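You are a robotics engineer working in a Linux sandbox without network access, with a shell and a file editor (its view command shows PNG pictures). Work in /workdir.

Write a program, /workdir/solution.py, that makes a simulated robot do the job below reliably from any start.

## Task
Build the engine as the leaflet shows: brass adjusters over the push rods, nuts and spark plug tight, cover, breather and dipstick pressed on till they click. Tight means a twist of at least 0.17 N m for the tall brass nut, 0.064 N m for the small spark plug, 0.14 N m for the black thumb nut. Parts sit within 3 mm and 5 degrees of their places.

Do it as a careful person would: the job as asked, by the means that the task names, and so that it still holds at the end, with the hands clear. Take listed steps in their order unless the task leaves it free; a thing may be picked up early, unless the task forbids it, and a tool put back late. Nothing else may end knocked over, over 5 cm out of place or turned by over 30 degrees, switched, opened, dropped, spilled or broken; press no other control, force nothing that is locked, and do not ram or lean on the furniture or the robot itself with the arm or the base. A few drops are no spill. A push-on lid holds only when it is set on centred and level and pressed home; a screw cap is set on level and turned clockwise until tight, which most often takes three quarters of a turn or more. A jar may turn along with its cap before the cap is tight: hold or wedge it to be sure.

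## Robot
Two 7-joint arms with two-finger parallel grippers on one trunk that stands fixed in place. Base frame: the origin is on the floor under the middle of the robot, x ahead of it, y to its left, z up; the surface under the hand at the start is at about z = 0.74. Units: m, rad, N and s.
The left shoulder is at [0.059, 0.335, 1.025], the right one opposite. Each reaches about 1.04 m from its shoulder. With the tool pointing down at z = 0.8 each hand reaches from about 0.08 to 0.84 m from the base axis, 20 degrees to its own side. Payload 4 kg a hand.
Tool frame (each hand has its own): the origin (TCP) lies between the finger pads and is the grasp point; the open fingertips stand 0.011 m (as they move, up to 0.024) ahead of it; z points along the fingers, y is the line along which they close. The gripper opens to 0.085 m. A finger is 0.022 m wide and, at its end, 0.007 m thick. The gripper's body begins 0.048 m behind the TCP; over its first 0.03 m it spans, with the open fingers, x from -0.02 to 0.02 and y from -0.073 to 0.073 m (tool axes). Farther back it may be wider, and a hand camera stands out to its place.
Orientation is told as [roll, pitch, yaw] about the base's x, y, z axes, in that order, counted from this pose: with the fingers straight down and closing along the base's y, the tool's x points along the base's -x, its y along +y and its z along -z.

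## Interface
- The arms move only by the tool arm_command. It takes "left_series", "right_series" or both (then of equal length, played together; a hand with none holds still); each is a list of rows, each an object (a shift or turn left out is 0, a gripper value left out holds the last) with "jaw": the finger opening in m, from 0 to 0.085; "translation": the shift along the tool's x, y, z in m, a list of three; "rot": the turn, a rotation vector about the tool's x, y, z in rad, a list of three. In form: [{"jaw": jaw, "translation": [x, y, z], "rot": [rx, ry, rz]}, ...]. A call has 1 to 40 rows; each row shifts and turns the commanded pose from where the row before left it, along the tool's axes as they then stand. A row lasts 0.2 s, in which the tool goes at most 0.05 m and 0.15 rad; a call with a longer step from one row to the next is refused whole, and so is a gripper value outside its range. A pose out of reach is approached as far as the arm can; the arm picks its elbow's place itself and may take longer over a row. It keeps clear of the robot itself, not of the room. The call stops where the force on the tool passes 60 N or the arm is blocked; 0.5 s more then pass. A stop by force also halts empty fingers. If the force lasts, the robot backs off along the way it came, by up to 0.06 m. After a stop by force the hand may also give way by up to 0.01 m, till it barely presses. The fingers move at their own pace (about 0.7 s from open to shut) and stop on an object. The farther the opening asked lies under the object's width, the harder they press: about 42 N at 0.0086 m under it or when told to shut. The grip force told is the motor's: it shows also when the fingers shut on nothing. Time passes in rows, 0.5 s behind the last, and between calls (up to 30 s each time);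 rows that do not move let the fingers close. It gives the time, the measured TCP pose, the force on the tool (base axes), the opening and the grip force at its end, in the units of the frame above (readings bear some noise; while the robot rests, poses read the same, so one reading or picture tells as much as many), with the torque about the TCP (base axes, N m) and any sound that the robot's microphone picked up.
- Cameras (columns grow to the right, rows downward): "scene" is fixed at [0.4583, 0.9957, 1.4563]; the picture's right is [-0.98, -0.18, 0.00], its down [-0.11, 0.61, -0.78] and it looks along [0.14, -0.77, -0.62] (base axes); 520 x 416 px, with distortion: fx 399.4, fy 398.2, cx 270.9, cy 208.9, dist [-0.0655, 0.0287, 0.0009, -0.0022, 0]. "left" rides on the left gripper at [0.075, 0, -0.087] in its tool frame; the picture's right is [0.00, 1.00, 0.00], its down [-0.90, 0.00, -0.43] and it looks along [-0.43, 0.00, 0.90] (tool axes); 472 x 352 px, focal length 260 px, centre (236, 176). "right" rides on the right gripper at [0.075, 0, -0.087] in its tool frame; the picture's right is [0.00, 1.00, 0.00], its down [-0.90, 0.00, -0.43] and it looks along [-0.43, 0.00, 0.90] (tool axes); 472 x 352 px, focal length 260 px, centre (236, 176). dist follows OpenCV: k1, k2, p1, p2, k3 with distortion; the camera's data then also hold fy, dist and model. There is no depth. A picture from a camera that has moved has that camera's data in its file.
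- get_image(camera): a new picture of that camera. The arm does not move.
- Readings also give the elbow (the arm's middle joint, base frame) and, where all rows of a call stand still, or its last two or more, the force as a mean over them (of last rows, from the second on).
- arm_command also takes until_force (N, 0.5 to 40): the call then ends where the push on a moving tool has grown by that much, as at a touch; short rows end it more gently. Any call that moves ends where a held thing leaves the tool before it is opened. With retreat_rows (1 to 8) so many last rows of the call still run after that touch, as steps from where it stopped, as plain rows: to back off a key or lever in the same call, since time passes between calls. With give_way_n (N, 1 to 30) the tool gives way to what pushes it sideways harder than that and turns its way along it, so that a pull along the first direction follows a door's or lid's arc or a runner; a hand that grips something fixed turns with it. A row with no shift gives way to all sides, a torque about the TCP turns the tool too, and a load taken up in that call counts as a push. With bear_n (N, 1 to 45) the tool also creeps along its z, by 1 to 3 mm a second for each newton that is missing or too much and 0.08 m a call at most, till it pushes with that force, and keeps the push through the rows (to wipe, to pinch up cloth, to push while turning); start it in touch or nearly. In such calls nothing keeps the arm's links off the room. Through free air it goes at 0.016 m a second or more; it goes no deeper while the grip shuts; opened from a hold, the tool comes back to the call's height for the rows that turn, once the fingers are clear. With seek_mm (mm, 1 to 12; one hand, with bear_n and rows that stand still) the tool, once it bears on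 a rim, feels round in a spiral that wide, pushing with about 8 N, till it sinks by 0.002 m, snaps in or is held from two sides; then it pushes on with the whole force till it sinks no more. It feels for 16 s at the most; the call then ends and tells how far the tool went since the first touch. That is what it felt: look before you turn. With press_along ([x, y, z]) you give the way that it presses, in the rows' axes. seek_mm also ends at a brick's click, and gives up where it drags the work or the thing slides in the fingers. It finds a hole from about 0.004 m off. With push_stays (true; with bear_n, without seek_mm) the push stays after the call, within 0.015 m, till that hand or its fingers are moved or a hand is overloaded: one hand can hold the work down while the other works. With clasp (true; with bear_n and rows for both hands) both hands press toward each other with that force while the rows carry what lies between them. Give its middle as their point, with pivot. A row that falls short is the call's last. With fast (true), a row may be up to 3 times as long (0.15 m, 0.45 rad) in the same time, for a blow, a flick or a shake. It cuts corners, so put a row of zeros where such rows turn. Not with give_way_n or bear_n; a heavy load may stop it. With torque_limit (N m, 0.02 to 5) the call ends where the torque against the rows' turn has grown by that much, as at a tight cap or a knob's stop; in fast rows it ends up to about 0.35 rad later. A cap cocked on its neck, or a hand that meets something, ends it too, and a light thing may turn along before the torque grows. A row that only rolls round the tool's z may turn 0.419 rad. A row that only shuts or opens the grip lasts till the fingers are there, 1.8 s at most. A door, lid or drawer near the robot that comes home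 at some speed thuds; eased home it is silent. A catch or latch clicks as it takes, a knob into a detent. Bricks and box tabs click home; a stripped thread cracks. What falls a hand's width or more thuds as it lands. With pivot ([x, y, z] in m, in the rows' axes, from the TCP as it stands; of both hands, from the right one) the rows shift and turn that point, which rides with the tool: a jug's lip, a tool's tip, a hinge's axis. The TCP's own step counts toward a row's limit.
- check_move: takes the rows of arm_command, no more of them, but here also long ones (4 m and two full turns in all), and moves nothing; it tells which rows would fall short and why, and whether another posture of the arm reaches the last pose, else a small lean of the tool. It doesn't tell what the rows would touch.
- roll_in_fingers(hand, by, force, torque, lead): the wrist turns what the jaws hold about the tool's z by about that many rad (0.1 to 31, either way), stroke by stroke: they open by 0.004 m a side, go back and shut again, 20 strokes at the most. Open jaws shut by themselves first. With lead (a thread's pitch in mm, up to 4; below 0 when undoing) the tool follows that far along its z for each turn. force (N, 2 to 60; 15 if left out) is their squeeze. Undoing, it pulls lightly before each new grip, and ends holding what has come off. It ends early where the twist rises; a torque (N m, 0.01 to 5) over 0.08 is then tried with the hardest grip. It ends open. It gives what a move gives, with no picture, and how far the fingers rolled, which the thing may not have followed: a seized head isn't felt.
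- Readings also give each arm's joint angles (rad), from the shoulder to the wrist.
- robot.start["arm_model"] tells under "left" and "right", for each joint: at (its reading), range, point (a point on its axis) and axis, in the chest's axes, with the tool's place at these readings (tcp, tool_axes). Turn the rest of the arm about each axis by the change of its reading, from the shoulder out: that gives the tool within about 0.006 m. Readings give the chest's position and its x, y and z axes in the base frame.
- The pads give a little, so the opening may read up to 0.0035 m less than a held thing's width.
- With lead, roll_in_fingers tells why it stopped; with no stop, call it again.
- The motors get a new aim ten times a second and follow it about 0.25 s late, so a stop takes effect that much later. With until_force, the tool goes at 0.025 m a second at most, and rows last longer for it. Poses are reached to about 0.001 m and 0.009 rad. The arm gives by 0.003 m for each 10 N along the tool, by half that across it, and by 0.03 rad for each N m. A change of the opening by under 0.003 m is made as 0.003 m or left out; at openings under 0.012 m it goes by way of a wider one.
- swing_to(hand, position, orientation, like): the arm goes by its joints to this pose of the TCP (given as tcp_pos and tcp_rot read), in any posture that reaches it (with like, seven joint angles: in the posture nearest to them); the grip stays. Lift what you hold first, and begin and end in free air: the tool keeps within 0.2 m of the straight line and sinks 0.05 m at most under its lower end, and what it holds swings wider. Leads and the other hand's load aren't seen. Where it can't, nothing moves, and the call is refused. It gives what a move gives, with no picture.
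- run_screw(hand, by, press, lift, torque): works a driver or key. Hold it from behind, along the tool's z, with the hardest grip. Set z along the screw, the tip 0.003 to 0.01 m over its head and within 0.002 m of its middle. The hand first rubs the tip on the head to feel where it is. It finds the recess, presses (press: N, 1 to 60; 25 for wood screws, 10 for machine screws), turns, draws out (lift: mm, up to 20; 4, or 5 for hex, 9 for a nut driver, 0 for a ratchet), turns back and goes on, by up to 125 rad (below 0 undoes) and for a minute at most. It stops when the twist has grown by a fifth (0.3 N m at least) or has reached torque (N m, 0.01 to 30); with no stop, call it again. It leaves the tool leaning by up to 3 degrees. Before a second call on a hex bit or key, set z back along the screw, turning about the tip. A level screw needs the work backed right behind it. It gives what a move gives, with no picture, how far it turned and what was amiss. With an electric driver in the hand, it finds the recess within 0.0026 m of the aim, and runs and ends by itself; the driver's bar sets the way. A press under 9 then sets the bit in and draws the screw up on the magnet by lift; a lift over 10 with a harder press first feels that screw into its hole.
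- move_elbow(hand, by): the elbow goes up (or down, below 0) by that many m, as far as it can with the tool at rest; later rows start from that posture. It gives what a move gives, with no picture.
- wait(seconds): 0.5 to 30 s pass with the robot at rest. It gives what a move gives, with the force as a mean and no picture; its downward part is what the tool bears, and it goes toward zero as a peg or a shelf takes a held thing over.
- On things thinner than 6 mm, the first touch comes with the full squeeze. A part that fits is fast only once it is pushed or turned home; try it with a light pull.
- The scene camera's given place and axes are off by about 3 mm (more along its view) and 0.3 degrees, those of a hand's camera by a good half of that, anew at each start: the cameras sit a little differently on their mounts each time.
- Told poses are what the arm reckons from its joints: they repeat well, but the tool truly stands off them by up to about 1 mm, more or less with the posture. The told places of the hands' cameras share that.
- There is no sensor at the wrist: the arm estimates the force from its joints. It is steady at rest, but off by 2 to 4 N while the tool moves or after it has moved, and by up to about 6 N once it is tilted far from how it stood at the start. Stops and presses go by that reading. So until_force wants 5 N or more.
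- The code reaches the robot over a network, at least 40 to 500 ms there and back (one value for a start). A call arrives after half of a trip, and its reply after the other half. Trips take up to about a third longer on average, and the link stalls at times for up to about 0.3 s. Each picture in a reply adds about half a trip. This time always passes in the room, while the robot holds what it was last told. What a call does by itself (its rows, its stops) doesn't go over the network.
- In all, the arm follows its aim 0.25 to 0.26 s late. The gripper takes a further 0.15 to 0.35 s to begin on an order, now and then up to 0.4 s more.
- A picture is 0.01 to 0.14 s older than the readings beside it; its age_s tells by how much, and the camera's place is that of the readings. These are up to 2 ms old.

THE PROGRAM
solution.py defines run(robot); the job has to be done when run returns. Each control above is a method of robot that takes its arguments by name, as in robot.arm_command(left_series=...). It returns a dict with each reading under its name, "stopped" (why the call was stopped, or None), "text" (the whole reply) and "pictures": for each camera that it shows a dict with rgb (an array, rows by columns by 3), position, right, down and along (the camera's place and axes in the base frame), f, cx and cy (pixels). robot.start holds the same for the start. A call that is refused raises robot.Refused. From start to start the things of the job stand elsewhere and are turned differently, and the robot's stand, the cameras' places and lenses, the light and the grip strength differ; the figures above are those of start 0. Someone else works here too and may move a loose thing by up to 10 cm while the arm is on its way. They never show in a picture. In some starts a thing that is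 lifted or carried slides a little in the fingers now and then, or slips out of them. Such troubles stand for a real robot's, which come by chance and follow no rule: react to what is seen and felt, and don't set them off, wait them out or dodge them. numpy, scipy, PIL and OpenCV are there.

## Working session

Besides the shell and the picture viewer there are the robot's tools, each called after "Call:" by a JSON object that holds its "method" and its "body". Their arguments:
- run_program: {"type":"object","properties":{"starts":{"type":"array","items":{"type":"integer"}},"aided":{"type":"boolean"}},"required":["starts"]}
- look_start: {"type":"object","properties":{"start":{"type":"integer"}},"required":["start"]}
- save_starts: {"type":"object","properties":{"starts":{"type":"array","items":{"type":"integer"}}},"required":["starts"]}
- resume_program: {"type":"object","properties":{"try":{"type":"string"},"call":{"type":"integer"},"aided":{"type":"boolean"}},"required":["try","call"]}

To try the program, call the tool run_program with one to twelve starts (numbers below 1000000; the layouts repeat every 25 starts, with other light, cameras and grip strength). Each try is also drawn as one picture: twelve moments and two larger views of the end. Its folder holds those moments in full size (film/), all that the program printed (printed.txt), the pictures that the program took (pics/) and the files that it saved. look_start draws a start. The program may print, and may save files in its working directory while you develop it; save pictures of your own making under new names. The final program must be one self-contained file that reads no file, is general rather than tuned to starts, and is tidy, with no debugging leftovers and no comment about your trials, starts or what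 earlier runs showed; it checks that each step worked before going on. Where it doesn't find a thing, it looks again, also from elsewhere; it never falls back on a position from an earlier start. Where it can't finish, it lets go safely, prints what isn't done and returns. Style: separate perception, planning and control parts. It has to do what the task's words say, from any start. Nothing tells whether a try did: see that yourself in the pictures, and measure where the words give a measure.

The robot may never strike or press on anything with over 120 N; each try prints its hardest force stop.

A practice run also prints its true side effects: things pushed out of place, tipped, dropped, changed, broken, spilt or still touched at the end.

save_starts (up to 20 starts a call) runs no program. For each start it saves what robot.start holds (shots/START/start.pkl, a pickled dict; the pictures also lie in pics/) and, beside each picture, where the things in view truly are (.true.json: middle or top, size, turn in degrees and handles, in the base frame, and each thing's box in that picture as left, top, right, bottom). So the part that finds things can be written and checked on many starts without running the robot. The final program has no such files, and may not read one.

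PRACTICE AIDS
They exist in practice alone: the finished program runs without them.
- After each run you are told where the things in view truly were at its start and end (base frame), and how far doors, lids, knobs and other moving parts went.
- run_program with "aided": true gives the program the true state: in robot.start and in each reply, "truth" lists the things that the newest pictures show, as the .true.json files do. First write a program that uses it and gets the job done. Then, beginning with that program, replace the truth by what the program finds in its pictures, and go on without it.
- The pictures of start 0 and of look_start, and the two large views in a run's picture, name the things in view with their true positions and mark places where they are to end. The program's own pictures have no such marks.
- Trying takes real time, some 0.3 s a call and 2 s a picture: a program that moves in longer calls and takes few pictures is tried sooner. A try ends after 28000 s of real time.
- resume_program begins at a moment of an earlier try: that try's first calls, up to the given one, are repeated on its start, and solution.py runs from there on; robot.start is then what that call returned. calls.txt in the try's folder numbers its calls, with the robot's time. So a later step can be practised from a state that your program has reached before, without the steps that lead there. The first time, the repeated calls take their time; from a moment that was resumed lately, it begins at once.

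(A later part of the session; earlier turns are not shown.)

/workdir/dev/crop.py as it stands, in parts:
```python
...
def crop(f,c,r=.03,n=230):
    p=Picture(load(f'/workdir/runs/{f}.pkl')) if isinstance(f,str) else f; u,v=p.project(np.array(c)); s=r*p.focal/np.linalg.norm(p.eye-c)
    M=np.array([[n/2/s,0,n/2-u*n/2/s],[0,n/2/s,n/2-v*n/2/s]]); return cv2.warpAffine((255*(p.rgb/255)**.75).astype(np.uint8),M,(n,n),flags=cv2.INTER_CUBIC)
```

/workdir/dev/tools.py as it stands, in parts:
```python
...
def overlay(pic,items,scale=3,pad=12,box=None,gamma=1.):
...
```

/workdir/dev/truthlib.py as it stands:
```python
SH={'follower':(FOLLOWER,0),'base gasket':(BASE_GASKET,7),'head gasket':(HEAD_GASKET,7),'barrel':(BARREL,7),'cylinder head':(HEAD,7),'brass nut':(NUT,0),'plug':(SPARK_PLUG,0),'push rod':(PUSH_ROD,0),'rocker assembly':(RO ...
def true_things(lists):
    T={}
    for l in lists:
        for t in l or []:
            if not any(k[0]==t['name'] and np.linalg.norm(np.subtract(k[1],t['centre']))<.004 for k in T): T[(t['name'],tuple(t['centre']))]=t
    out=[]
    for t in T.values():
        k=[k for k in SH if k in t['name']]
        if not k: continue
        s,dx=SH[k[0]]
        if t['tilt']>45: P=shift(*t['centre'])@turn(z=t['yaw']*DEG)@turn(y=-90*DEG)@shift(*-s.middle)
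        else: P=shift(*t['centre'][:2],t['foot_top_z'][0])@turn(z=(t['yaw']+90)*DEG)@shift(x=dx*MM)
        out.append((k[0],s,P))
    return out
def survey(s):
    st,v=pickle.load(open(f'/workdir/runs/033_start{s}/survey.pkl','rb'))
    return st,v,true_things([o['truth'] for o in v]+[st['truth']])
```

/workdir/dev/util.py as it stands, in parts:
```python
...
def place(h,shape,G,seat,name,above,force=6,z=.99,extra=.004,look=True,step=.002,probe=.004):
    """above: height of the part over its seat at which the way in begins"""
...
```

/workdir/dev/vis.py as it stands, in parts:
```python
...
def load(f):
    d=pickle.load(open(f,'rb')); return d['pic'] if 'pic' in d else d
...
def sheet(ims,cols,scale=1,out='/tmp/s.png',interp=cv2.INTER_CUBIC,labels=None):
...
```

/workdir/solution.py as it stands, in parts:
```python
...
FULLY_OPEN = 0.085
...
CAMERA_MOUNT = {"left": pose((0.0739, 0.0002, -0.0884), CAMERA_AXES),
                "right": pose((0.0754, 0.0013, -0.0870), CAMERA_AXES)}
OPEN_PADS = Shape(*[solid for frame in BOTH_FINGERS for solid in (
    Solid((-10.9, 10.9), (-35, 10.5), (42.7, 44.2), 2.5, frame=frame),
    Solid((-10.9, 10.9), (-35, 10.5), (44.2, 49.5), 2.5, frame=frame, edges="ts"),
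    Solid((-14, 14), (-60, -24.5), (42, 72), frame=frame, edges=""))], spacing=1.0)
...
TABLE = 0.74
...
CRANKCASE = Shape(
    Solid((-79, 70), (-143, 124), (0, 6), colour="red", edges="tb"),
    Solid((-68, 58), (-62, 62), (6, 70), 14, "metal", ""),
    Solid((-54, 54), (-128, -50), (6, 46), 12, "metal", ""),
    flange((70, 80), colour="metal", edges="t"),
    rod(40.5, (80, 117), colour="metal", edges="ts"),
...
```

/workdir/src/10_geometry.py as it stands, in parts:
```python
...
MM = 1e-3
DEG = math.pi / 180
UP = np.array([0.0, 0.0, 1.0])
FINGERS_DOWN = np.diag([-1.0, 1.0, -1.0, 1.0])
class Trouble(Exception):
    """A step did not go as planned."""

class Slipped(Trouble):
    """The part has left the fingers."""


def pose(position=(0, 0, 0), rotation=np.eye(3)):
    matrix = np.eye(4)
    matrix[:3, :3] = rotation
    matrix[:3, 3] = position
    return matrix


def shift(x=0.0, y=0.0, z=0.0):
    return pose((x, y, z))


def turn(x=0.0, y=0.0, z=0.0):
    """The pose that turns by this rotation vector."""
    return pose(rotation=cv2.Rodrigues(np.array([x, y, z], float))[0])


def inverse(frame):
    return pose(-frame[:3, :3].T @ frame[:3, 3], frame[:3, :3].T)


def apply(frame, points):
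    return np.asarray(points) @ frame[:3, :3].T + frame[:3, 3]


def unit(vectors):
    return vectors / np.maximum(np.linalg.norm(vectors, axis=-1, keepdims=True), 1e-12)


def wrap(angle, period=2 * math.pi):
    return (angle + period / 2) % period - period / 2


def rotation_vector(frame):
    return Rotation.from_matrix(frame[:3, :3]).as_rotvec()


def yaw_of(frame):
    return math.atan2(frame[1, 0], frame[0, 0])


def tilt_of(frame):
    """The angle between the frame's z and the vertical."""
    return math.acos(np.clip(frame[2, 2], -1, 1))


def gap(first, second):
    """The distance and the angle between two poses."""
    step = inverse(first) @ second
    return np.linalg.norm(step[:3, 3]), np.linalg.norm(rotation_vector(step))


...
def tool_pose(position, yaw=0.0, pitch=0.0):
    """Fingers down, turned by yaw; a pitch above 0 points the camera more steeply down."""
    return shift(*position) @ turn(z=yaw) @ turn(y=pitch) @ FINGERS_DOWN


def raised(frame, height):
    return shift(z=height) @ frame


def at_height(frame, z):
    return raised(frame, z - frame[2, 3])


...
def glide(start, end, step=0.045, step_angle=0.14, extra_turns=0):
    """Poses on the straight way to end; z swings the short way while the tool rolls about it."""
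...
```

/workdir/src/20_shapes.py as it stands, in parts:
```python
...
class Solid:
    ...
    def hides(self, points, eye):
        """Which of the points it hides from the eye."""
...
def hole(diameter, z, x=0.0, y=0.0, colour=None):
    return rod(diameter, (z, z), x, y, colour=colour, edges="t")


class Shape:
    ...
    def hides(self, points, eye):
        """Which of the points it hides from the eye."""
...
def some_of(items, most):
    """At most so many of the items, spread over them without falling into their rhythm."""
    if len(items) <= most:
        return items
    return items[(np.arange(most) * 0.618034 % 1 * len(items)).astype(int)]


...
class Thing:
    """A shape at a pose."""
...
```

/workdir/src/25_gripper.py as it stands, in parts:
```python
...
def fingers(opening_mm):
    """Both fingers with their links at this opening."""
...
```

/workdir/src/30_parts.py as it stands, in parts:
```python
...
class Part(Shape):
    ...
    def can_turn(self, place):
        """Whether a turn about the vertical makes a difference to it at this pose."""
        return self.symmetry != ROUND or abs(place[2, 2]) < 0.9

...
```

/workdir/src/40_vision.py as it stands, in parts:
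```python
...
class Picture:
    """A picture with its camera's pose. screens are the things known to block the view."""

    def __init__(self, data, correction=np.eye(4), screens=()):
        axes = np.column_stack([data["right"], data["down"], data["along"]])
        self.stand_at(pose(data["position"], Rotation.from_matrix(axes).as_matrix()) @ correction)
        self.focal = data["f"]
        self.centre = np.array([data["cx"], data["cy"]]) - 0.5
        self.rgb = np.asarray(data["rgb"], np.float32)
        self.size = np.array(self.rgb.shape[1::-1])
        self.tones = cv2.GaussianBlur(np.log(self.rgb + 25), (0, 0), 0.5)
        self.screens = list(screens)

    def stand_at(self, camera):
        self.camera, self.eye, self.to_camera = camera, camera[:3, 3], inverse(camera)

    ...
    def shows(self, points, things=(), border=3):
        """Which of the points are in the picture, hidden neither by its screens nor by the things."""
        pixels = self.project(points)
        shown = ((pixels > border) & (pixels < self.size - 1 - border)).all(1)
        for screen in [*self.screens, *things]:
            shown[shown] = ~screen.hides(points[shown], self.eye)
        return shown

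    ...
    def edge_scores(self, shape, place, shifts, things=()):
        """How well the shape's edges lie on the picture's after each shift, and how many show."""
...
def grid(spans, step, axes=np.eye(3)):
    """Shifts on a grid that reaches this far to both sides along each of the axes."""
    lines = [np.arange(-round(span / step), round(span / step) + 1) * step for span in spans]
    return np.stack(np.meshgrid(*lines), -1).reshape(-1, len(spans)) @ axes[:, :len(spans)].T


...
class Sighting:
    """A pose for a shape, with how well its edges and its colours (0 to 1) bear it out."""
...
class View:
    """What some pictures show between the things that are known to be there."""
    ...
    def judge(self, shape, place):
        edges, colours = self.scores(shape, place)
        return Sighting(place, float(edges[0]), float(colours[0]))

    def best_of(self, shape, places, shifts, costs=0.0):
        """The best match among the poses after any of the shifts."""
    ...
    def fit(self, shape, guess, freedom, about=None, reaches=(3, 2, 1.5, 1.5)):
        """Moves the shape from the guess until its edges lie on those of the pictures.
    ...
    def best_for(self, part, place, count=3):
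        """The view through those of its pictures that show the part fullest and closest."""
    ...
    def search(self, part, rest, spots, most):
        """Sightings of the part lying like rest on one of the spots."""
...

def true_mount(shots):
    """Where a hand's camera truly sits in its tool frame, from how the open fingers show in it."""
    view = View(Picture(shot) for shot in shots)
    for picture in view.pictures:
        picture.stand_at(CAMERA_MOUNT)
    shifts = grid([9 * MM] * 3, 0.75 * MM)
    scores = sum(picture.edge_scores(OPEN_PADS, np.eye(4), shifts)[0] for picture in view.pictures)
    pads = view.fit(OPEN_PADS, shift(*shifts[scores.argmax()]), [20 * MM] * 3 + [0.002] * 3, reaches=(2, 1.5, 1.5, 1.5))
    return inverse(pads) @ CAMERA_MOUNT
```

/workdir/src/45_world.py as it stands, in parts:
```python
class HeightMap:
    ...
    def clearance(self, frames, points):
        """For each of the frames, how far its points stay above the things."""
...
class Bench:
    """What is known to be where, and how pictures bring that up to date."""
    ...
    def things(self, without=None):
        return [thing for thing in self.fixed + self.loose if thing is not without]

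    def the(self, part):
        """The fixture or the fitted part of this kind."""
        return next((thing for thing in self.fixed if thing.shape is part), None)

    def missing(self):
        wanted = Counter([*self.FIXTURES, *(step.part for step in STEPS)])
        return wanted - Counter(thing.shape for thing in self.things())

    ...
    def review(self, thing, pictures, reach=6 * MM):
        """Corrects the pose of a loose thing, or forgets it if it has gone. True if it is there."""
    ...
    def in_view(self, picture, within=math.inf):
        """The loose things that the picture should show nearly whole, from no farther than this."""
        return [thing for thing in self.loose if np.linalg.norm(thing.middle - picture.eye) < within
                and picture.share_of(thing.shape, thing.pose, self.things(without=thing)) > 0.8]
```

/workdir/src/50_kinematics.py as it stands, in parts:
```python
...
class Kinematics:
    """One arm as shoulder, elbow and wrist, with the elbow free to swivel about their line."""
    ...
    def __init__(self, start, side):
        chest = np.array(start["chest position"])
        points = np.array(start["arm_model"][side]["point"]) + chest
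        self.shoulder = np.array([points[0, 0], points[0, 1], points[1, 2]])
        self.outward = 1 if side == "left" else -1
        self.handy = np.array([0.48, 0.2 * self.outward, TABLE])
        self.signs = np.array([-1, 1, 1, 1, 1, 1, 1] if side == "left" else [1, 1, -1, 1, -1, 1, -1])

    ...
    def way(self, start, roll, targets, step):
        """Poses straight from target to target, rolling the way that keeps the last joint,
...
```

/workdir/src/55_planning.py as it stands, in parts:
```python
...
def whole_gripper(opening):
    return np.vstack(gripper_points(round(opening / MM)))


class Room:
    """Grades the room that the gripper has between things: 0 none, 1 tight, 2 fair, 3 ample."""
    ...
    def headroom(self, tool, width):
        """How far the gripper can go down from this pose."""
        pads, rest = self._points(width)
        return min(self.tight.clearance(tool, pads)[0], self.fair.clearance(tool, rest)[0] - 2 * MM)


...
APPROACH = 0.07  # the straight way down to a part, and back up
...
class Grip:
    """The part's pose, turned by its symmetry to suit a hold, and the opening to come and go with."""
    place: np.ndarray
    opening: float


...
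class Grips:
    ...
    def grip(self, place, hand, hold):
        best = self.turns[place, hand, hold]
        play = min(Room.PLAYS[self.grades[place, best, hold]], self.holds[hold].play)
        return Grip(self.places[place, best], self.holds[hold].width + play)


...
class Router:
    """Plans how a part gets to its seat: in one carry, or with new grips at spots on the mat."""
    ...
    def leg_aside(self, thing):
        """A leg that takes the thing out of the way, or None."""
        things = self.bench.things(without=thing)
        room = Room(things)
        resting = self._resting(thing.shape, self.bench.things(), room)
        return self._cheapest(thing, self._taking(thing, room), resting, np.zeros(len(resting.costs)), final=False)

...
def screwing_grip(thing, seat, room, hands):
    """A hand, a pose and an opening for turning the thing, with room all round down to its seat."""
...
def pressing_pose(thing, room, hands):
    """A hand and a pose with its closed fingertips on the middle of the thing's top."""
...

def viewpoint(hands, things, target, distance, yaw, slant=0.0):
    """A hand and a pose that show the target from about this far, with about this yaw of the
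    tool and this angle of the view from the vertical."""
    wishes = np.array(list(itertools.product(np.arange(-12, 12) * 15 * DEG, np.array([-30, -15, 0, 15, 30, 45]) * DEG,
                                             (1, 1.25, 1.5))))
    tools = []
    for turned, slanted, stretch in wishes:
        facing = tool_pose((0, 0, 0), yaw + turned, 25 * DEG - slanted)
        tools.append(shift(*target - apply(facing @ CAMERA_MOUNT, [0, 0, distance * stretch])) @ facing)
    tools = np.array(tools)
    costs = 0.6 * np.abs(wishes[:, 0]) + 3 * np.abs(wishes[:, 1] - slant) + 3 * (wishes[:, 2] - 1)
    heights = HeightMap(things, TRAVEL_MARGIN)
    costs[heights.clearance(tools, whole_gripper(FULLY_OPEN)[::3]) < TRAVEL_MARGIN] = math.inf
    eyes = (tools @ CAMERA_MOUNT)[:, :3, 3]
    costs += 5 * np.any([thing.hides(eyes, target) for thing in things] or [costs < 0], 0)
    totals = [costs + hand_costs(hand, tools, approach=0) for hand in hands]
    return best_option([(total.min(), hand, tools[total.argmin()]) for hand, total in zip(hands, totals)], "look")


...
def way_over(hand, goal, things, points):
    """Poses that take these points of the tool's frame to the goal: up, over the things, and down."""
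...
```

```bash
cd /workdir && cat > src/70_control.py <<'E'


# =============================================================================
# Control: one arm with its gripper and camera.
# =============================================================================

class Hand:
    """Moves one tool through poses of the base frame and keeps its latest readings."""

    ROWS_PER_CALL = 40
    SQUEEZE = 10 * MM
    TOUCH = 5  # N

    def __init__(self, robot, side):
        self.robot, self.side = robot, side
        self.kinematics, self.camera = Kinematics(robot.start, side), Camera()
        self.load = None  # the thing in the fingers, posed in the tool's frame
        self.failures, self.sounds = [], []
        self.read(robot.start)
        self.aim = self.pose.copy()

    def read(self, reply):
        def reading(name):
            return np.array(reply[f"{self.side}_{name}"], float)
        facing = Rotation.from_euler("xyz", reading("tcp_rot")).as_matrix()
        self.pose = pose(reading("tcp_pos"), facing) @ FINGERS_DOWN
        self.opening = float(reading("grip_width"))
        self.joints = reading("joint angles")
        self.stopped = reply.get("stopped") or ""
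        self.sounds.append(str(reply.get("heard", "")))

    @property
    def height(self):
        return self.pose[2, 3]

    def shot(self):
        return self.robot.get_image(camera=self.side)["pictures"][self.side]

    def picture(self):
        return self.camera.picture(self.shot(), self.opening)

    # --- Moves ---

    def send(self, poses, jaw=None, **options):
        """One call through these poses. True if it ran to its end and the tool followed."""
        steps = [inverse(before) @ after for before, after in zip([self.aim, *poses], poses)]
        rows = [{"translation": step[:3, 3].tolist(), "rot": rotation_vector(step).tolist()} for step in steps]
        if jaw is not None:
            rows[0]["jaw"] = float(np.clip(jaw, 0, FULLY_OPEN))
        self.read(self.robot.arm_command(**{f"{self.side}_series": rows}, **options))
        distance, angle = gap(poses[-1], self.pose)
        followed = not self.stopped and distance < 3.5 * MM and angle < 0.05
        self.aim = poses[-1].copy() if followed else self.pose.copy()
        if self.load and ("left the tool" in self.stopped or self.opening < self.held_width - 4 * MM):
            raise Slipped(f"the {self.load.shape.name} slipped out")
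        return followed

    def follow(self, poses, jaw=None):
        """Goes through free air along these poses and comes to rest at the last."""
        poses = np.array([*poses, poses[-1]])
        for batch in np.array_split(poses, math.ceil(len(poses) / self.ROWS_PER_CALL)):
            if not self.send(batch, jaw):
                distance, angle = gap(batch[-1], self.pose)
                if self.stopped or distance > 15 * MM or angle > 0.1:
                    self.failures.append(poses[-1])
                    raise Trouble(f"the {self.side} arm fell short: {self.stopped or 'out of reach'}")
                self.send(glide(self.aim, batch[-1]) + [batch[-1]])
            jaw = None

    def move(self, target, step=0.015):
        self.follow(glide(self.aim, target, step))

    def rise(self, height=APPROACH):
        self.move(raised(self.aim, height), 0.012)

    def lower(self, target, step=1.25 * MM, force=TOUCH):
        """Goes down to the target, or until it touches something. True if it got there."""
        while True:
            poses, before = glide(self.aim, target, step), self.height
            if self.send(poses[:self.ROWS_PER_CALL], until_force=force):
                if len(poses) <= self.ROWS_PER_CALL:
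                    return True
            elif self.height > before - MM:  # a stop that a second push gets past was no touch
                return False

    # --- Gripping ---

    def close_on(self, part, hold, tool):
        """Grips the part for which the tool should stand at this pose."""
        self.send([self.aim], jaw=hold.width - self.SQUEEZE)
        if abs(self.opening - hold.width) > 2 * MM:
            raise Trouble(f"the fingers did not close on the {part.name} as they should")
        error = inverse(self.pose) @ tool
        slack = shift(error[0, 3], 0, error[2, 3]) @ turn(y=rotation_vector(error)[1])
        self.load, self.held_width = Thing(part, slack @ inverse(hold.tool)), self.opening

    def open(self, opening):
        self.load = None
        self.send([self.aim], jaw=opening)

    # --- Fitting by feel ---

    def ease_in(self, mouth, bottom, push):
        """Takes the load down from the pose where its way in begins to the height bottom,
        and by up to push beyond it. Where it comes down on a rim, it feels for the hole."""
        self.move(at_height(mouth, self.aim[2, 3]))
        self.lower(raised(mouth, 2 * MM), step=2.5 * MM)
        centre = mouth
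        for _ in range(3):
            self.lower(at_height(centre, bottom - push))
            if self.height < bottom + 2.5 * MM:
                return
            rim, entry = self._feel_for_hole(centre)
            if abs(rim - centre[2, 3]) < 6 * MM:
                bottom += rim - centre[2, 3]
            centre = pose([*entry, -1], mouth[:3, :3])
        raise Trouble(f"the {self.load.shape.name} does not go down")

    def _feel_for_hole(self, centre, taps=40):
        """Taps round the centre until the load sinks. Gives the rim's height and where it sank."""
        hunt, first = HoleHunt(centre), self.pose[:3, 3]
        self._tap(centre, hunt.beside, first[2])
        rim = max(self.height, first[2])
        hunt.miss(first[:2], rim - first[2])
        for _ in range(taps):
            self._tap(centre, hunt.next_try(), rim)
            if self.height < rim - 3 * MM:
                return rim, self.pose[:2, 3]
            hunt.miss(self.pose[:2, 3], rim - self.height)
        raise Trouble(f"the {self.load.shape.name} finds no way in")

    def _tap(self, facing, spot, rim):
        above = pose([*spot, rim + 2.5 * MM], facing[:3, :3])
        lifted_off = at_height(self.aim, above[2, 3])
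        self.send(glide(self.aim, lifted_off) + glide(lifted_off, above) + [above])
        self.send(glide(self.aim, at_height(above, rim - 4.5 * MM), MM), until_force=self.TOUCH)

    # --- Fastening ---

    def screw(self, angle, torque):
        """Turns what is between the fingers clockwise. Gives how far, and whether it is tight."""
        reply = self.robot.roll_in_fingers(hand=self.side, by=angle, lead=THREAD_PITCH / MM, torque=torque)
        self.read(reply)
        self.aim = self.pose.copy()
        return float(reply["fingers rolled"]), "rose to the torque" in reply["text"]

    def heard_click(self):
        return any(word in sound for sound in self.sounds for word in ("snap", "click"))

    def press(self):
        """Presses ever harder on what is under the fingertips until it clicks, and backs off."""
        for force in (15, 25, 35, 45):
            if not self.heard_click():
                self.send([self.aim] * 5, bear_n=force)
        top = raised(self.aim, 0.08)
        self.send(glide(self.aim, top, 0.015) + [top])
        self.aim = self.pose.copy()
E
cat >> src/55_planning.py <<'E'


# --- Where to feel for a hole ---

class HoleHunt:
    """The chances of where a hole is, near the tool pose centre, as taps keep missing it."""

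    CAPTURE, CHAMFER = 0.55 * MM, 1.4 * MM

    def __init__(self, centre):
        across = unit(centre[:3, 1] * [1, 1, 0])
        offsets = grid((4 * MM, 4 * MM), 0.1 * MM)
        self.spots = (centre[:3, 3] + offsets @ np.array([across, np.cross(UP, across), UP]))[:, :2]
        self.beside = (centre[:3, 3] + 3 * MM * across)[:2]
        spread = np.sum((offsets[:, :2] / (0.7 * MM, 0.9 * MM)) ** 2, 1)
        self.chances = (1 + spread / 4) ** -3

    def miss(self, spot, depth):
        """A tap came to stand this deep under the rim; it sinks a little where the hole is near."""
        distances = np.linalg.norm(self.spots - spot, axis=1)
        if depth > -MM:
            self.chances *= 1 - 0.85 * np.exp(-(distances / self.CAPTURE) ** 4)
        if depth > self.CHAMFER / 2:
            self.chances *= 0.3 + np.exp(-(distances / (self.CAPTURE + self.CHAMFER)) ** 4)

    def next_try(self):
        side = round(math.sqrt(len(self.chances)))
        return self.spots[ndimage.gaussian_filter(self.chances.reshape(side, side), 5).argmax()]
E
python3 - <<'E'
p='/workdir/src/40_vision.py'; s=open(p).read()
i=s.index('def true_mount(shots):')
s=s[:i]+'''class Camera:
    """A hand's camera. It sits a little off the place that its pictures tell."""

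    def __init__(self):
        self.told_mount = self.mount = CAMERA_MOUNT

    def calibrate(self, shots, tools):
        """Learns the true mount from how the open fingers show in shots from these tool poses."""
        view = View(Picture(shot) for shot in shots)
        told = [apply(inverse(tool), picture.eye) for tool, picture in zip(tools, view.pictures)]
        self.told_mount = pose(np.mean(told, 0), CAMERA_MOUNT[:3, :3])
        for picture in view.pictures:
            picture.stand_at(CAMERA_MOUNT)
        shifts = grid([9 * MM] * 3, 0.75 * MM)
        scores = sum(picture.edge_scores(OPEN_PADS, np.eye(4), shifts)[0] for picture in view.pictures)
        pads = view.fit(OPEN_PADS, shift(*shifts[scores.argmax()]), [20 * MM] * 3 + [0.002] * 3,
                        reaches=(2, 1.5, 1.5, 1.5))
        self.mount = inverse(pads) @ CAMERA_MOUNT

    def picture(self, shot, opening):
        picture = Picture(shot)
        tool = picture.camera @ inverse(self.told_mount)
        picture.stand_at(tool @ self.mount)
        picture.gripper = Thing(fingers(round(opening / MM)), tool)
        return picture


def sight_load(picture, load):
    """A sighting, in the tool's frame, of the thing in the fingers. It may have slid between
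    the pads or turned about the line along which they close."""
    view, tool, part = View([picture]), picture.gripper.pose, load.shape
    pads = tool @ shift(z=0.015)

    def refined(guess, looseness):
        freedom = np.array([MM, 0.2 * MM, MM, 0.003, 0.01, 0.003]) * looseness
        return view.judge(part, view.fit(part, guess, freedom, about=pads))

    best = refined(tool @ load.pose, 0.5)
    if best.score < 0.7:
        guesses = [pads @ turn(y=angle) @ inverse(pads) @ tool @ load.pose for angle in np.arange(-6, 7) * 4 * DEG]
        shifts = grid((6 * MM, 9 * MM), MM, tool[:3, [0, 2]])
        slid = refined(view.best_of(part, guesses, shifts, 8 * np.linalg.norm(shifts, axis=1)), 1)
        best = slid if slid.score > best.score + 0.05 else best
    return Sighting(inverse(tool) @ best.pose, best.edges, best.colours)
'''
s=s.replace('''    """A picture with its camera's pose. screens are the things known to block the view."""

    def __init__(self, data, correction=np.eye(4), screens=()):''','''    """A picture with its camera's pose and, once that is known, the gripper that shows in it."""

    def __init__(self, data):''')
s=s.replace('Rotation.from_matrix(axes).as_matrix()) @ correction)','Rotation.from_matrix(axes).as_matrix()))')
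s=s.replace('        self.screens = list(screens)\n','        self.gripper = None\n')
s=s.replace('hidden neither by its screens nor by the things','hidden neither by the gripper nor by the things')
s=s.replace('for screen in [*self.screens, *things]:','for screen in filter(None, [self.gripper, *things]):')
open(p,'w').write(s)
p='/workdir/src/50_kinematics.py'; s=open(p).read()
s=s.replace('''        self.signs = np.array(''','''        self.parking = tool_pose((0.28, 0.6 * self.outward, 1.1), 150 * DEG * self.outward)
        self.signs = np.array(''')
open(p,'w').write(s)
E
cat >> src/45_world.py <<'E'

    def seat(self, step):
        return self.the(CRANKCASE).pose @ step.seat

    def refine(self, fixture, pictures):
        view = View(pictures, self.things(without=fixture))
        fixture.pose = view.fit(fixture.shape, fixture.pose, (3 * MM, 3 * MM, 0, 0, 0, 0.03))

    def drift(self, host, picture, others=()):
        """The small shift from where the host is held to be to where this picture shows it."""
        thing = self.the(host)
        view = View([picture], [*self.things(without=thing), *others])
        seen = view.fit(host, thing.pose, (0.7 * MM, 0.7 * MM, 0.3 * MM, 0, 0, 0.004))
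        return seen @ inverse(thing.pose)

    def sight_at(self, part, place, pictures):
        """A sighting of the part close to this pose on the engine."""
        view = View(pictures, self.things())
        freedom = (MM, MM, 2 * MM, 0.01, 0.01, 0.03 * part.can_turn(place))
        return view.judge(part, view.fit(part, place, freedom))
E
cat > src/80_job.py <<'E'


# =============================================================================
# The job: looking, fetching, fitting and fastening, step by step.
# =============================================================================

class Fitter:
    """Builds the engine with both hands, one at a time."""

    SURVEY = {"right": ((0.44, -0.15), (0.44, -0.42), (0.72, -0.42), (0.72, -0.15)),
              "left": ((0.44, 0.3), (0.44, 0.52), (0.7, 0.52), (0.72, 0.3), (0.72, 0.08), (0.44, 0.08))}
    CLOSE, OVERVIEW = 0.19, 0.4
    CARRIES = 10  # at most, for one step

    def __init__(self, robot):
        self.hands = [Hand(robot, "right"), Hand(robot, "left")]
        self.bench = Bench()
        self.router = Router(self.bench, self.hands)
        self.to_do = list(STEPS)

    def build(self):
        self.get_acquainted()
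        while self.to_do:
            step = self.to_do[0]
            self.fasten(self.bring(step), step)
            self.to_do.pop(0)

    # --- Getting about ---

    def travel(self, hand, goal, jaw=None):
        """Takes the hand over the things to the goal, once the other is out of the way."""
        for other in self.hands:
            if other is not hand:
                self.park(other)
        self._fly(hand, goal, jaw)

    def park(self, hand):
        if gap(hand.aim, hand.kinematics.parking)[0] > 0.03:
            self._fly(hand, hand.kinematics.parking, None)

    def _fly(self, hand, goal, jaw):
        points = [whole_gripper(opening)[::2] for opening in (hand.opening, jaw) if opening is not None]
        if hand.load:
            points.append(apply(hand.load.pose, some_of(hand.load.shape.skin, 600)))
        hand.follow(way_over(hand, goal, self.bench.things(), np.vstack(points)), jaw)

    # --- Looking ---

    def go_and_see(self, hands, target, distance, yaw, slant=0.0, of=None):
        """Brings one of the hands to where its camera shows the target, which may be part of a thing."""
        screens = self.bench.things(without=of)
        hand, tool = viewpoint(hands, self.bench.things(), screens, target, distance, yaw, slant)
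        self.travel(hand, tool, FULLY_OPEN)
        return hand

    def survey(self):
        """Pictures of the whole bench."""
        pictures = []
        for hand in self.hands:
            shots, tools = [], []
            for x, y in self.SURVEY[hand.side]:
                self.go_and_see([hand], np.array([x, y, TABLE]), self.OVERVIEW, math.pi)
                shots.append(hand.shot())
                tools.append(hand.pose)
            hand.camera.calibrate(shots, tools)
            pictures += [hand.camera.picture(shot, FULLY_OPEN) for shot in shots]
        return pictures

    def get_acquainted(self):
        """Finds the things, and the engine's exact place."""
        for _ in range(2):
            if self.bench.missing():
                self.bench.search(self.survey())
        engine = self.bench.the(CRANKCASE)
        if not engine:
            raise Trouble("the crankcase is not to be seen")
        deck = apply(engine.pose, [0, 0, 0.1])
        self.bench.refine(engine, [self.go_and_see(self.hands, deck, 0.24, yaw * DEG, 30 * DEG, of=engine).picture()
                                   for yaw in (90, 180, 270)])

    def look_for(self, part, near=None):
        """Looks for what is missing: round the place near, then everywhere if the part is wanted."""
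        pictures = []
        for yaw, slant in ((180, 0), (90, 30), (270, 30)) if near is not None else ():
            if self.bench.missing():
                spot = np.array([*near[:2], TABLE])
                pictures.append(self.go_and_see(self.hands, spot, 0.3, yaw * DEG, slant * DEG).picture())
                self.take_stock(pictures, spot, (0.15, 0.15))
        if not self.loose(part):
            self.take_stock(self.survey() + pictures, Bench.MIDDLE, Bench.SPANS)

    def take_stock(self, pictures, around, spans):
        for thing in dict.fromkeys(thing for picture in pictures for thing in self.bench.in_view(picture)):
            self.bench.review(thing, View(pictures, self.bench.things(thing)).best_for(thing.shape, thing.pose).pictures)
        self.bench.search(pictures, around, spans)

    def loose(self, part):
        return [thing for thing in self.bench.loose if thing.shape is part]

    def study(self, leg):
        """A close picture of the leg's thing and its neighbours, or None if any of them has moved."""
        thing, tool = leg.thing, leg.take.place @ leg.hold.tool
        distance = self.CLOSE + thing.shape.radius / 2
        picture = self.go_and_see([leg.hand], thing.middle, distance, heading(tool), 15 * DEG, of=thing).picture()
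        others = [other for other in self.bench.in_view(picture, within=distance + 0.05) if other is not thing]
        present = [self.bench.review(thing, [picture], 10 * MM)]
        present += [self.bench.review(other, [picture]) for other in others]
        return picture if all(present) else None

    # --- Fetching ---

    def bring(self, step):
        """Gets a part onto its seat, or onto the start of its thread or catch."""
        goal = raised(self.bench.seat(step), step.travel)
        for _ in range(self.CARRIES):
            leg = self.choose(step.part, raised(goal, step.drop))
            try:
                leg = self.fetch(leg, raised(goal, step.drop))
                if not leg.final:
                    self.set_down(leg, leg.leave)
                    continue
                self.insert(leg, step)
            except Trouble as trouble:
                print(f"{step.part.name}: {trouble}")
                if not self.recover(leg, goal):
                    continue
            if self.is_in_place(step, goal, leg.hand):
                self.bench.fixed.append(Thing(step.part, goal))
                return self.bench.fixed[-1]
            self.look_for(step.part, goal[:3, 3])
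        raise Trouble(f"the {step.part.name} could not be brought to its seat")

    def choose(self, part, goal):
        """The best leg for any part of this kind, or else one that clears a neighbour away."""
        if not self.loose(part):
            self.look_for(part)
        legs = list(filter(None, (self.router.leg(thing, goal) for thing in self.loose(part))))
        if legs:
            return min(legs, key=lambda leg: leg.cost)
        for thing in self.loose(part):
            for other in sorted(self.bench.loose, key=lambda other: other.distance(thing.middle)):
                leg = other is not thing and other.distance(thing.middle) < 0.1 and self.router.leg_aside(other)
                if leg:
                    return leg
        raise Trouble(f"no {part.name} is in sight and within reach")

    def fetch(self, leg, goal):
        """Looks closely at the leg's thing, plans afresh and picks it up. Gives the new leg."""
        thing = leg.thing
        close_up = self.study(leg)
        if not close_up:
            raise Moved(f"something near the {thing.shape.name} has been moved")
        wanted = thing.shape is self.to_do[0].part
        leg = wanted and self.router.leg(thing, goal) or self.router.leg_aside(thing)
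        if not leg:
            raise Trouble(f"there is no room to grip the {thing.shape.name}")
        self.pick_up(leg, close_up)
        return leg

    def pick_up(self, leg, close_up):
        hand, thing, planned = leg.hand, leg.thing, leg.thing.pose
        self.travel(hand, raised(leg.take.place @ leg.hold.tool, APPROACH), leg.take.opening)
        picture = hand.picture()
        if not self.bench.review(thing, [picture], 3 * MM) or gap(planned, thing.pose)[0] > 5 * MM:
            raise Moved(f"the {thing.shape.name} has been moved")
        self.bench.refine(thing, [picture, close_up])
        leg.take.place = thing.pose @ inverse(planned) @ leg.take.place
        tool = leg.take.place @ leg.hold.tool
        hand.move(raised(tool, APPROACH - 0.01))
        hand.lower(raised(tool, 8 * MM), step=4 * MM, force=8)
        hand.lower(tool, step=2 * MM)
        try:
            if hand.height > tool[2, 3] + 2.5 * MM:
                raise Trouble(f"the fingers met something at the {thing.shape.name}")
            hand.close_on(thing.shape, leg.hold, tool)
        except Trouble:
            hand.failures.append(tool)
            hand.open(leg.take.opening)
            hand.rise()
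            raise
        self.bench.loose.remove(thing)
        hand.rise()
        self.check_load(hand)

    def check_load(self, hand):
        """Takes a picture and learns from it how the load now sits in the fingers."""
        picture = hand.picture()
        sighting = sight_load(picture, hand.load)
        if sighting.score < Bench.DOUBTFUL:
            raise Trouble(f"the {hand.load.shape.name} does not sit in the fingers as it should")
        hand.load.pose = sighting.pose
        return picture

    def set_down(self, leg, grip):
        hand, thing = leg.hand, leg.thing
        tool = grip.place @ inverse(hand.load.pose)
        self.travel(hand, raised(tool, 0.03))
        hand.lower(raised(tool, -3 * MM))
        hand.open(grip.opening)
        thing.pose = grip.resting
        self.bench.loose.append(thing)
        hand.rise()

    def recover(self, leg, goal):
        """Gets back to empty hands and known things. True if the part may have fallen into place."""
        hand = leg.hand = next((hand for hand in self.hands if hand.load), leg.hand)
        near = leg.thing.middle
        if hand.load:
            try:
                hand.rise(0.02)
                self.set_down(leg, leg.take)
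            except Slipped:
                near = (hand.pose @ hand.load.pose)[:3, 3]
                hand.open(hand.opening + 0.015)
                hand.rise(0.03)
                if np.linalg.norm((near - goal[:3, 3])[:2]) < 0.01:
                    return True
        self.look_for(leg.thing.shape, near)
        return False

    # --- Fitting ---

    def insert(self, leg, step):
        hand, part = leg.hand, step.part
        room = Room(self.bench.things())
        goal = raised(leg.leave.place, -step.drop)
        hover = raised(goal, max(step.way_in, -room.tight.clearance(goal, part.skin)[0]) + 12 * MM)
        self.travel(hand, hover @ inverse(hand.load.pose))
        for _ in range(3):
            picture = self.check_load(hand)
            distance, angle = gap(hand.pose @ hand.load.pose, hover)
            if distance < 3 * MM and angle < 3 * DEG:
                break
            hand.move(hover @ inverse(hand.load.pose))
        drop = np.clip(MM - room.headroom(goal @ inverse(hand.load.pose), leg.hold.width), 0, step.drop)
        held = Thing(part, picture.gripper.pose @ hand.load.pose)
        tool = self.bench.drift(step.host, picture, [held]) @ goal @ inverse(hand.load.pose)
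        hand.sounds.clear()
        hand.ease_in(raised(tool, step.way_in), tool[2, 3] + drop, push=0 if drop else 3 * MM)
        hand.open(leg.leave.opening)
        hand.rise()

    def is_in_place(self, step, goal, hand):
        """Whether pictures, from where the hand is and at need from elsewhere, show the part at the goal."""
        pictures = []
        for turned in (None, 120, -120):
            if turned:
                target = apply(goal, UP * step.part.hull[:, 2].max())
                self.go_and_see([hand], target, self.CLOSE, heading(hand.aim) + turned * DEG, 25 * DEG)
            picture = hand.picture()
            picture.stand_at(inverse(self.bench.drift(step.host, picture, [Thing(step.part, goal)])) @ picture.camera)
            pictures.append(picture)
            sighting = self.bench.sight_at(step.part, goal, pictures)
            distance, angle = gap(sighting.pose, goal)
            if sighting.score > Bench.DOUBTFUL and distance < 3 * MM and angle < 5 * DEG:
                return True
        return False

    # --- Fastening ---

    def fasten(self, thing, step):
        if step.torque:
            self.screw_on(thing, step)
        elif step.travel:
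            self.press_on(thing, step)
        thing.pose = self.bench.seat(step)

    def come_over(self, hand, tool, opening, step):
        """Brings the hand over the pose, and gives that pose as a picture from there corrects it."""
        self.travel(hand, raised(tool, 0.05), opening)
        tool = shift(*apply(self.bench.drift(step.host, hand.picture()), tool[:3, 3]) - tool[:3, 3]) @ tool
        hand.move(raised(tool, 0.03))
        return tool

    def screw_on(self, thing, step):
        room = Room(self.bench.things(without=thing))
        hand, tool, opening = screwing_grip(thing, self.bench.seat(step), room, self.hands)
        tool = self.come_over(hand, tool, opening, step)
        hand.lower(tool, step=2.5 * MM)
        thread = 2 * math.pi * step.travel / THREAD_PITCH
        turned, tight = 0.0, False
        while not tight and turned < thread + 15:
            angle, tight = hand.screw(15, step.torque)
            turned += angle
        tight = tight and hand.screw(2, step.torque)[1]
        hand.rise(0.05)
        if not tight or turned < thread - 4 * math.pi:
            raise Trouble(f"the {thing.shape.name} did not go tight on its seat")

    def press_on(self, thing, step):
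        if any(hand.heard_click() for hand in self.hands):
            return
        hand, tool = pressing_pose(thing, Room(self.bench.things(without=thing)), self.hands)
        tool = self.come_over(hand, tool, 0.0, step)
        hand.lower(raised(tool, -6 * MM))
        hand.press()
        if not hand.heard_click():
            raise Trouble(f"the {thing.shape.name} did not click")

    def withdraw(self):
        for hand in self.hands:
            self.park(hand)


def run(robot):
    fitter = Fitter(robot)
    try:
        fitter.build()
    except Trouble as trouble:
        print(f"Stopped: {trouble}. Not done: {', '.join(step.part.name for step in fitter.to_do)}.")
    fitter.withdraw()
E
python3 - <<'E'
p='/workdir/src/10_geometry.py'; s=open(p).read()
s=s.replace('''class Slipped(Trouble):''','''class Moved(Trouble):
    """A thing is not where it was."""


class Slipped(Trouble):''')
s=s.replace('''def tilt_of(frame):
    """The angle between the frame's z and the vertical."""
    return math.acos(np.clip(frame[2, 2], -1, 1))
''','''def heading(tool):
    """The yaw of a tool pose whose fingers close along a level line."""
    return math.atan2(-tool[0, 1], tool[1, 1])
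''')
open(p,'w').write(s)
p='/workdir/src/55_planning.py'; s=open(p).read()
s=s.replace('''    """The part's pose, turned by its symmetry to suit a hold, and the opening to come and go with."""
    place: np.ndarray
''','''    """A part's pose, the same turned by its symmetry to suit a hold, and the opening to come and go with."""
    resting: np.ndarray
    place: np.ndarray
''').replace("return Grip(self.places[place, best],","return Grip(self.places[place, 0], self.places[place, best],")
s=s.replace('''def viewpoint(hands, things, target, distance, yaw, slant=0.0):
    """A hand and a pose that show the target from about this far, with about this yaw of the
    tool and this angle of the view from the vertical."""''','''def viewpoint(hands, things, screens, target, distance, yaw, slant):
    """A hand and a pose, clear of the things, that show the target past the screens: from about
    this far, with about this yaw of the tool and this angle of the view from the vertical."""''')
s=s.replace('''    costs += 5 * np.any([thing.hides(eyes, target) for thing in things] or [costs < 0], 0)
''','''    hidden = np.zeros(len(eyes), bool)
    for screen in filter(lambda screen: screen.distance(target) > MM, screens):
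        hidden |= screen.hides(eyes, target)
    costs += 5 * hidden
''')
open(p,'w').write(s)
E
cat > dev/t_plan.py <<'E'
exec(open('/workdir/dev/crop.py').read()); exec(open('/workdir/dev/truthlib.py').read())
import time
np.set_printoptions(suppress=True,linewidth=200,precision=2)
class R: pass
def seen(s):
    st,v,truth=survey(s); r=R(); r.start=st; f=Fitter(r); pics=[]
    for h in f.hands:
        vs=[o for o in v if o['side']==h.side]; h.camera.calibrate([o['pic'] for o in vs],[o['T'] for o in vs]); pics+=[h.camera.picture(o['pic'],.085) for o in vs]
    return f,pics,truth
def err(part,P,truth):
    tr=[Q for _,sh,Q in truth if sh is part]
    return min([(np.linalg.norm(apply(Q,part.middle)-apply(P,part.middle))*1e3,np.degrees(np.arccos(np.clip(Q[:3,2]@P[:3,2],-1,1)) if part.symmetry==ROUND else abs(wrap(yaw_of(Q)-yaw_of(P),2*np.pi/part.symmetry)))) for Q in tr]) if tr else None
if __name__=='__main__':
  for s in map(int,sys.argv[1:]):
    f,pics,truth=seen(s); t0=time.time(); f.bench.search(pics); out=[]
    for t in f.bench.things():
        e=err(t.shape,t.pose,truth); sc=View(pics,f.bench.things(t)).best_for(t.shape,t.pose).judge(t.shape,t.pose)
        if sc.score<.58 or e and (e[0]>3 or e[1]>8): out.append('%s %.2f/%.2f %s'%(t.shape.name,sc.edges,sc.colours,'%.0fmm %.0fdeg'%e if e else ''))
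    print(s,'%.0fs'%(time.time()-t0),'missing',[p.name for p in f.bench.missing()],'|','; '.join(out),flush=True)
    pickle.dump([(t.shape.name,t.pose) for t in f.bench.things()],open(f'/tmp/bench{s}.pkl','wb'))
E
export OMP_NUM_THREADS=1 OPENBLAS_NUM_THREADS=1; (python3 dev/t_plan.py 100 101 102 103 104 105 > /tmp/a.txt 2>&1 & python3 dev/t_plan.py 106 107 108 109 110 111 > /tmp/b.txt 2>&1; wait); cat /tmp/a.txt /tmp/b.txt
```

```text
100 22s missing [] | leaflet 0.19/0.78 ; brass nut 0.27/0.97 1mm 2deg; cam follower 0.39/0.99 56mm 0deg; cam follower 0.36/0.90 63mm 0deg
101 23s missing [] | brass nut 0.33/0.96 1mm 2deg; brass nut 0.31/0.98 1mm 0deg; cam follower 0.32/1.00 80mm 0deg
102 32s missing [] | gasket rest 0.40/0.78 ; rocker cover 0.61/0.72 550mm 20deg; push rod 0.66/1.00 731mm 90deg; push rod 0.63/1.00 630mm 90deg; cam follower 0.31/1.00 153mm 0deg; cam follower 0.39/0.73 2mm 0deg
103 25s missing [] | brass nut 0.33/0.96 0mm 2deg; brass nut 0.30/1.00 1mm 0deg; cam follower 0.36/0.98 125mm 0deg; cam follower 0.38/0.88 118mm 0deg
104 29s missing [] | leaflet 0.11/0.52 ; push rod 0.54/0.97 414mm 90deg; push rod 0.26/0.89 110mm 90deg; brass nut 0.32/0.99 2mm 3deg; brass nut 0.36/0.86 1mm 2deg; rocker 0.38/0.78 1mm 0deg; cam follower 0.32/1.00 92mm 0deg; cam follower 0.40/0.70 1mm 0deg
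105 24s missing [] | rocker 0.42/0.74 1mm 1deg; cam follower 0.36/0.94 82mm 0deg; cam follower 0.34/1.00 75mm 0deg
106 22s missing ['leaflet'] | brass nut 0.26/0.95 1mm 1deg; cam follower 0.38/0.95 116mm 0deg; cam follower 0.34/1.00 148mm 0deg
107 24s missing [] | rocker 0.41/0.76 0mm 1deg; cam follower 0.36/1.00 155mm 0deg; cam follower 0.36/0.90 188mm 0deg
108 28s missing [] | leaflet 0.27/0.87 ; cam follower 0.36/0.70 1mm 0deg
109 28s missing [] | leaflet 0.14/0.80 ; rocker cover 0.39/0.79 20mm 82deg; brass nut 0.31/0.97 2mm 1deg; cam follower 0.35/0.98 216mm 0deg
110 27s missing [] | leaflet 0.21/0.82 ; push rod 0.53/1.00 423mm 90deg; push rod 0.49/1.00 395mm 90deg; brass nut 0.32/0.97 1mm 2deg; brass nut 0.31/0.97 1mm 1deg; rocker 0.43/0.76 1mm 0deg; cam follower 0.47/1.00 83mm 0deg; cam follower 0.38/1.00 124mm 0deg
111 26s missing [] | leaflet 0.05/0.07 ; push rod 0.44/1.00 394mm 90deg; push rod 0.34/0.81 109mm 90deg; brass nut 0.34/0.94 2mm 135deg; cam follower 0.48/1.00 223mm 0deg; cam follower 0.32/1.00 235mm 0deg
```

```bash
cd /workdir && cat > dev/t_show.py <<'E'
exec(open('/workdir/dev/t_plan.py').read().split("if __name__")[0])
PARTS={p.name:p for p in Bench.SEARCH_ORDER}
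ims=[]
for a in sys.argv[1:]:
    s,ks=a.split(':'); f,pics,truth=seen(int(s)); th=[(PARTS[n],P) for n,P in pickle.load(open(f'/tmp/bench{s}.pkl','rb'))]
    ims+=[overlay(pics[int(k)],th,scale=1,box=(0,0,472,352)) for k in ks]
sheet(ims,3)
E
python3 dev/t_show.py 111:136 104:267 102:126
```

```text
(no output)
```

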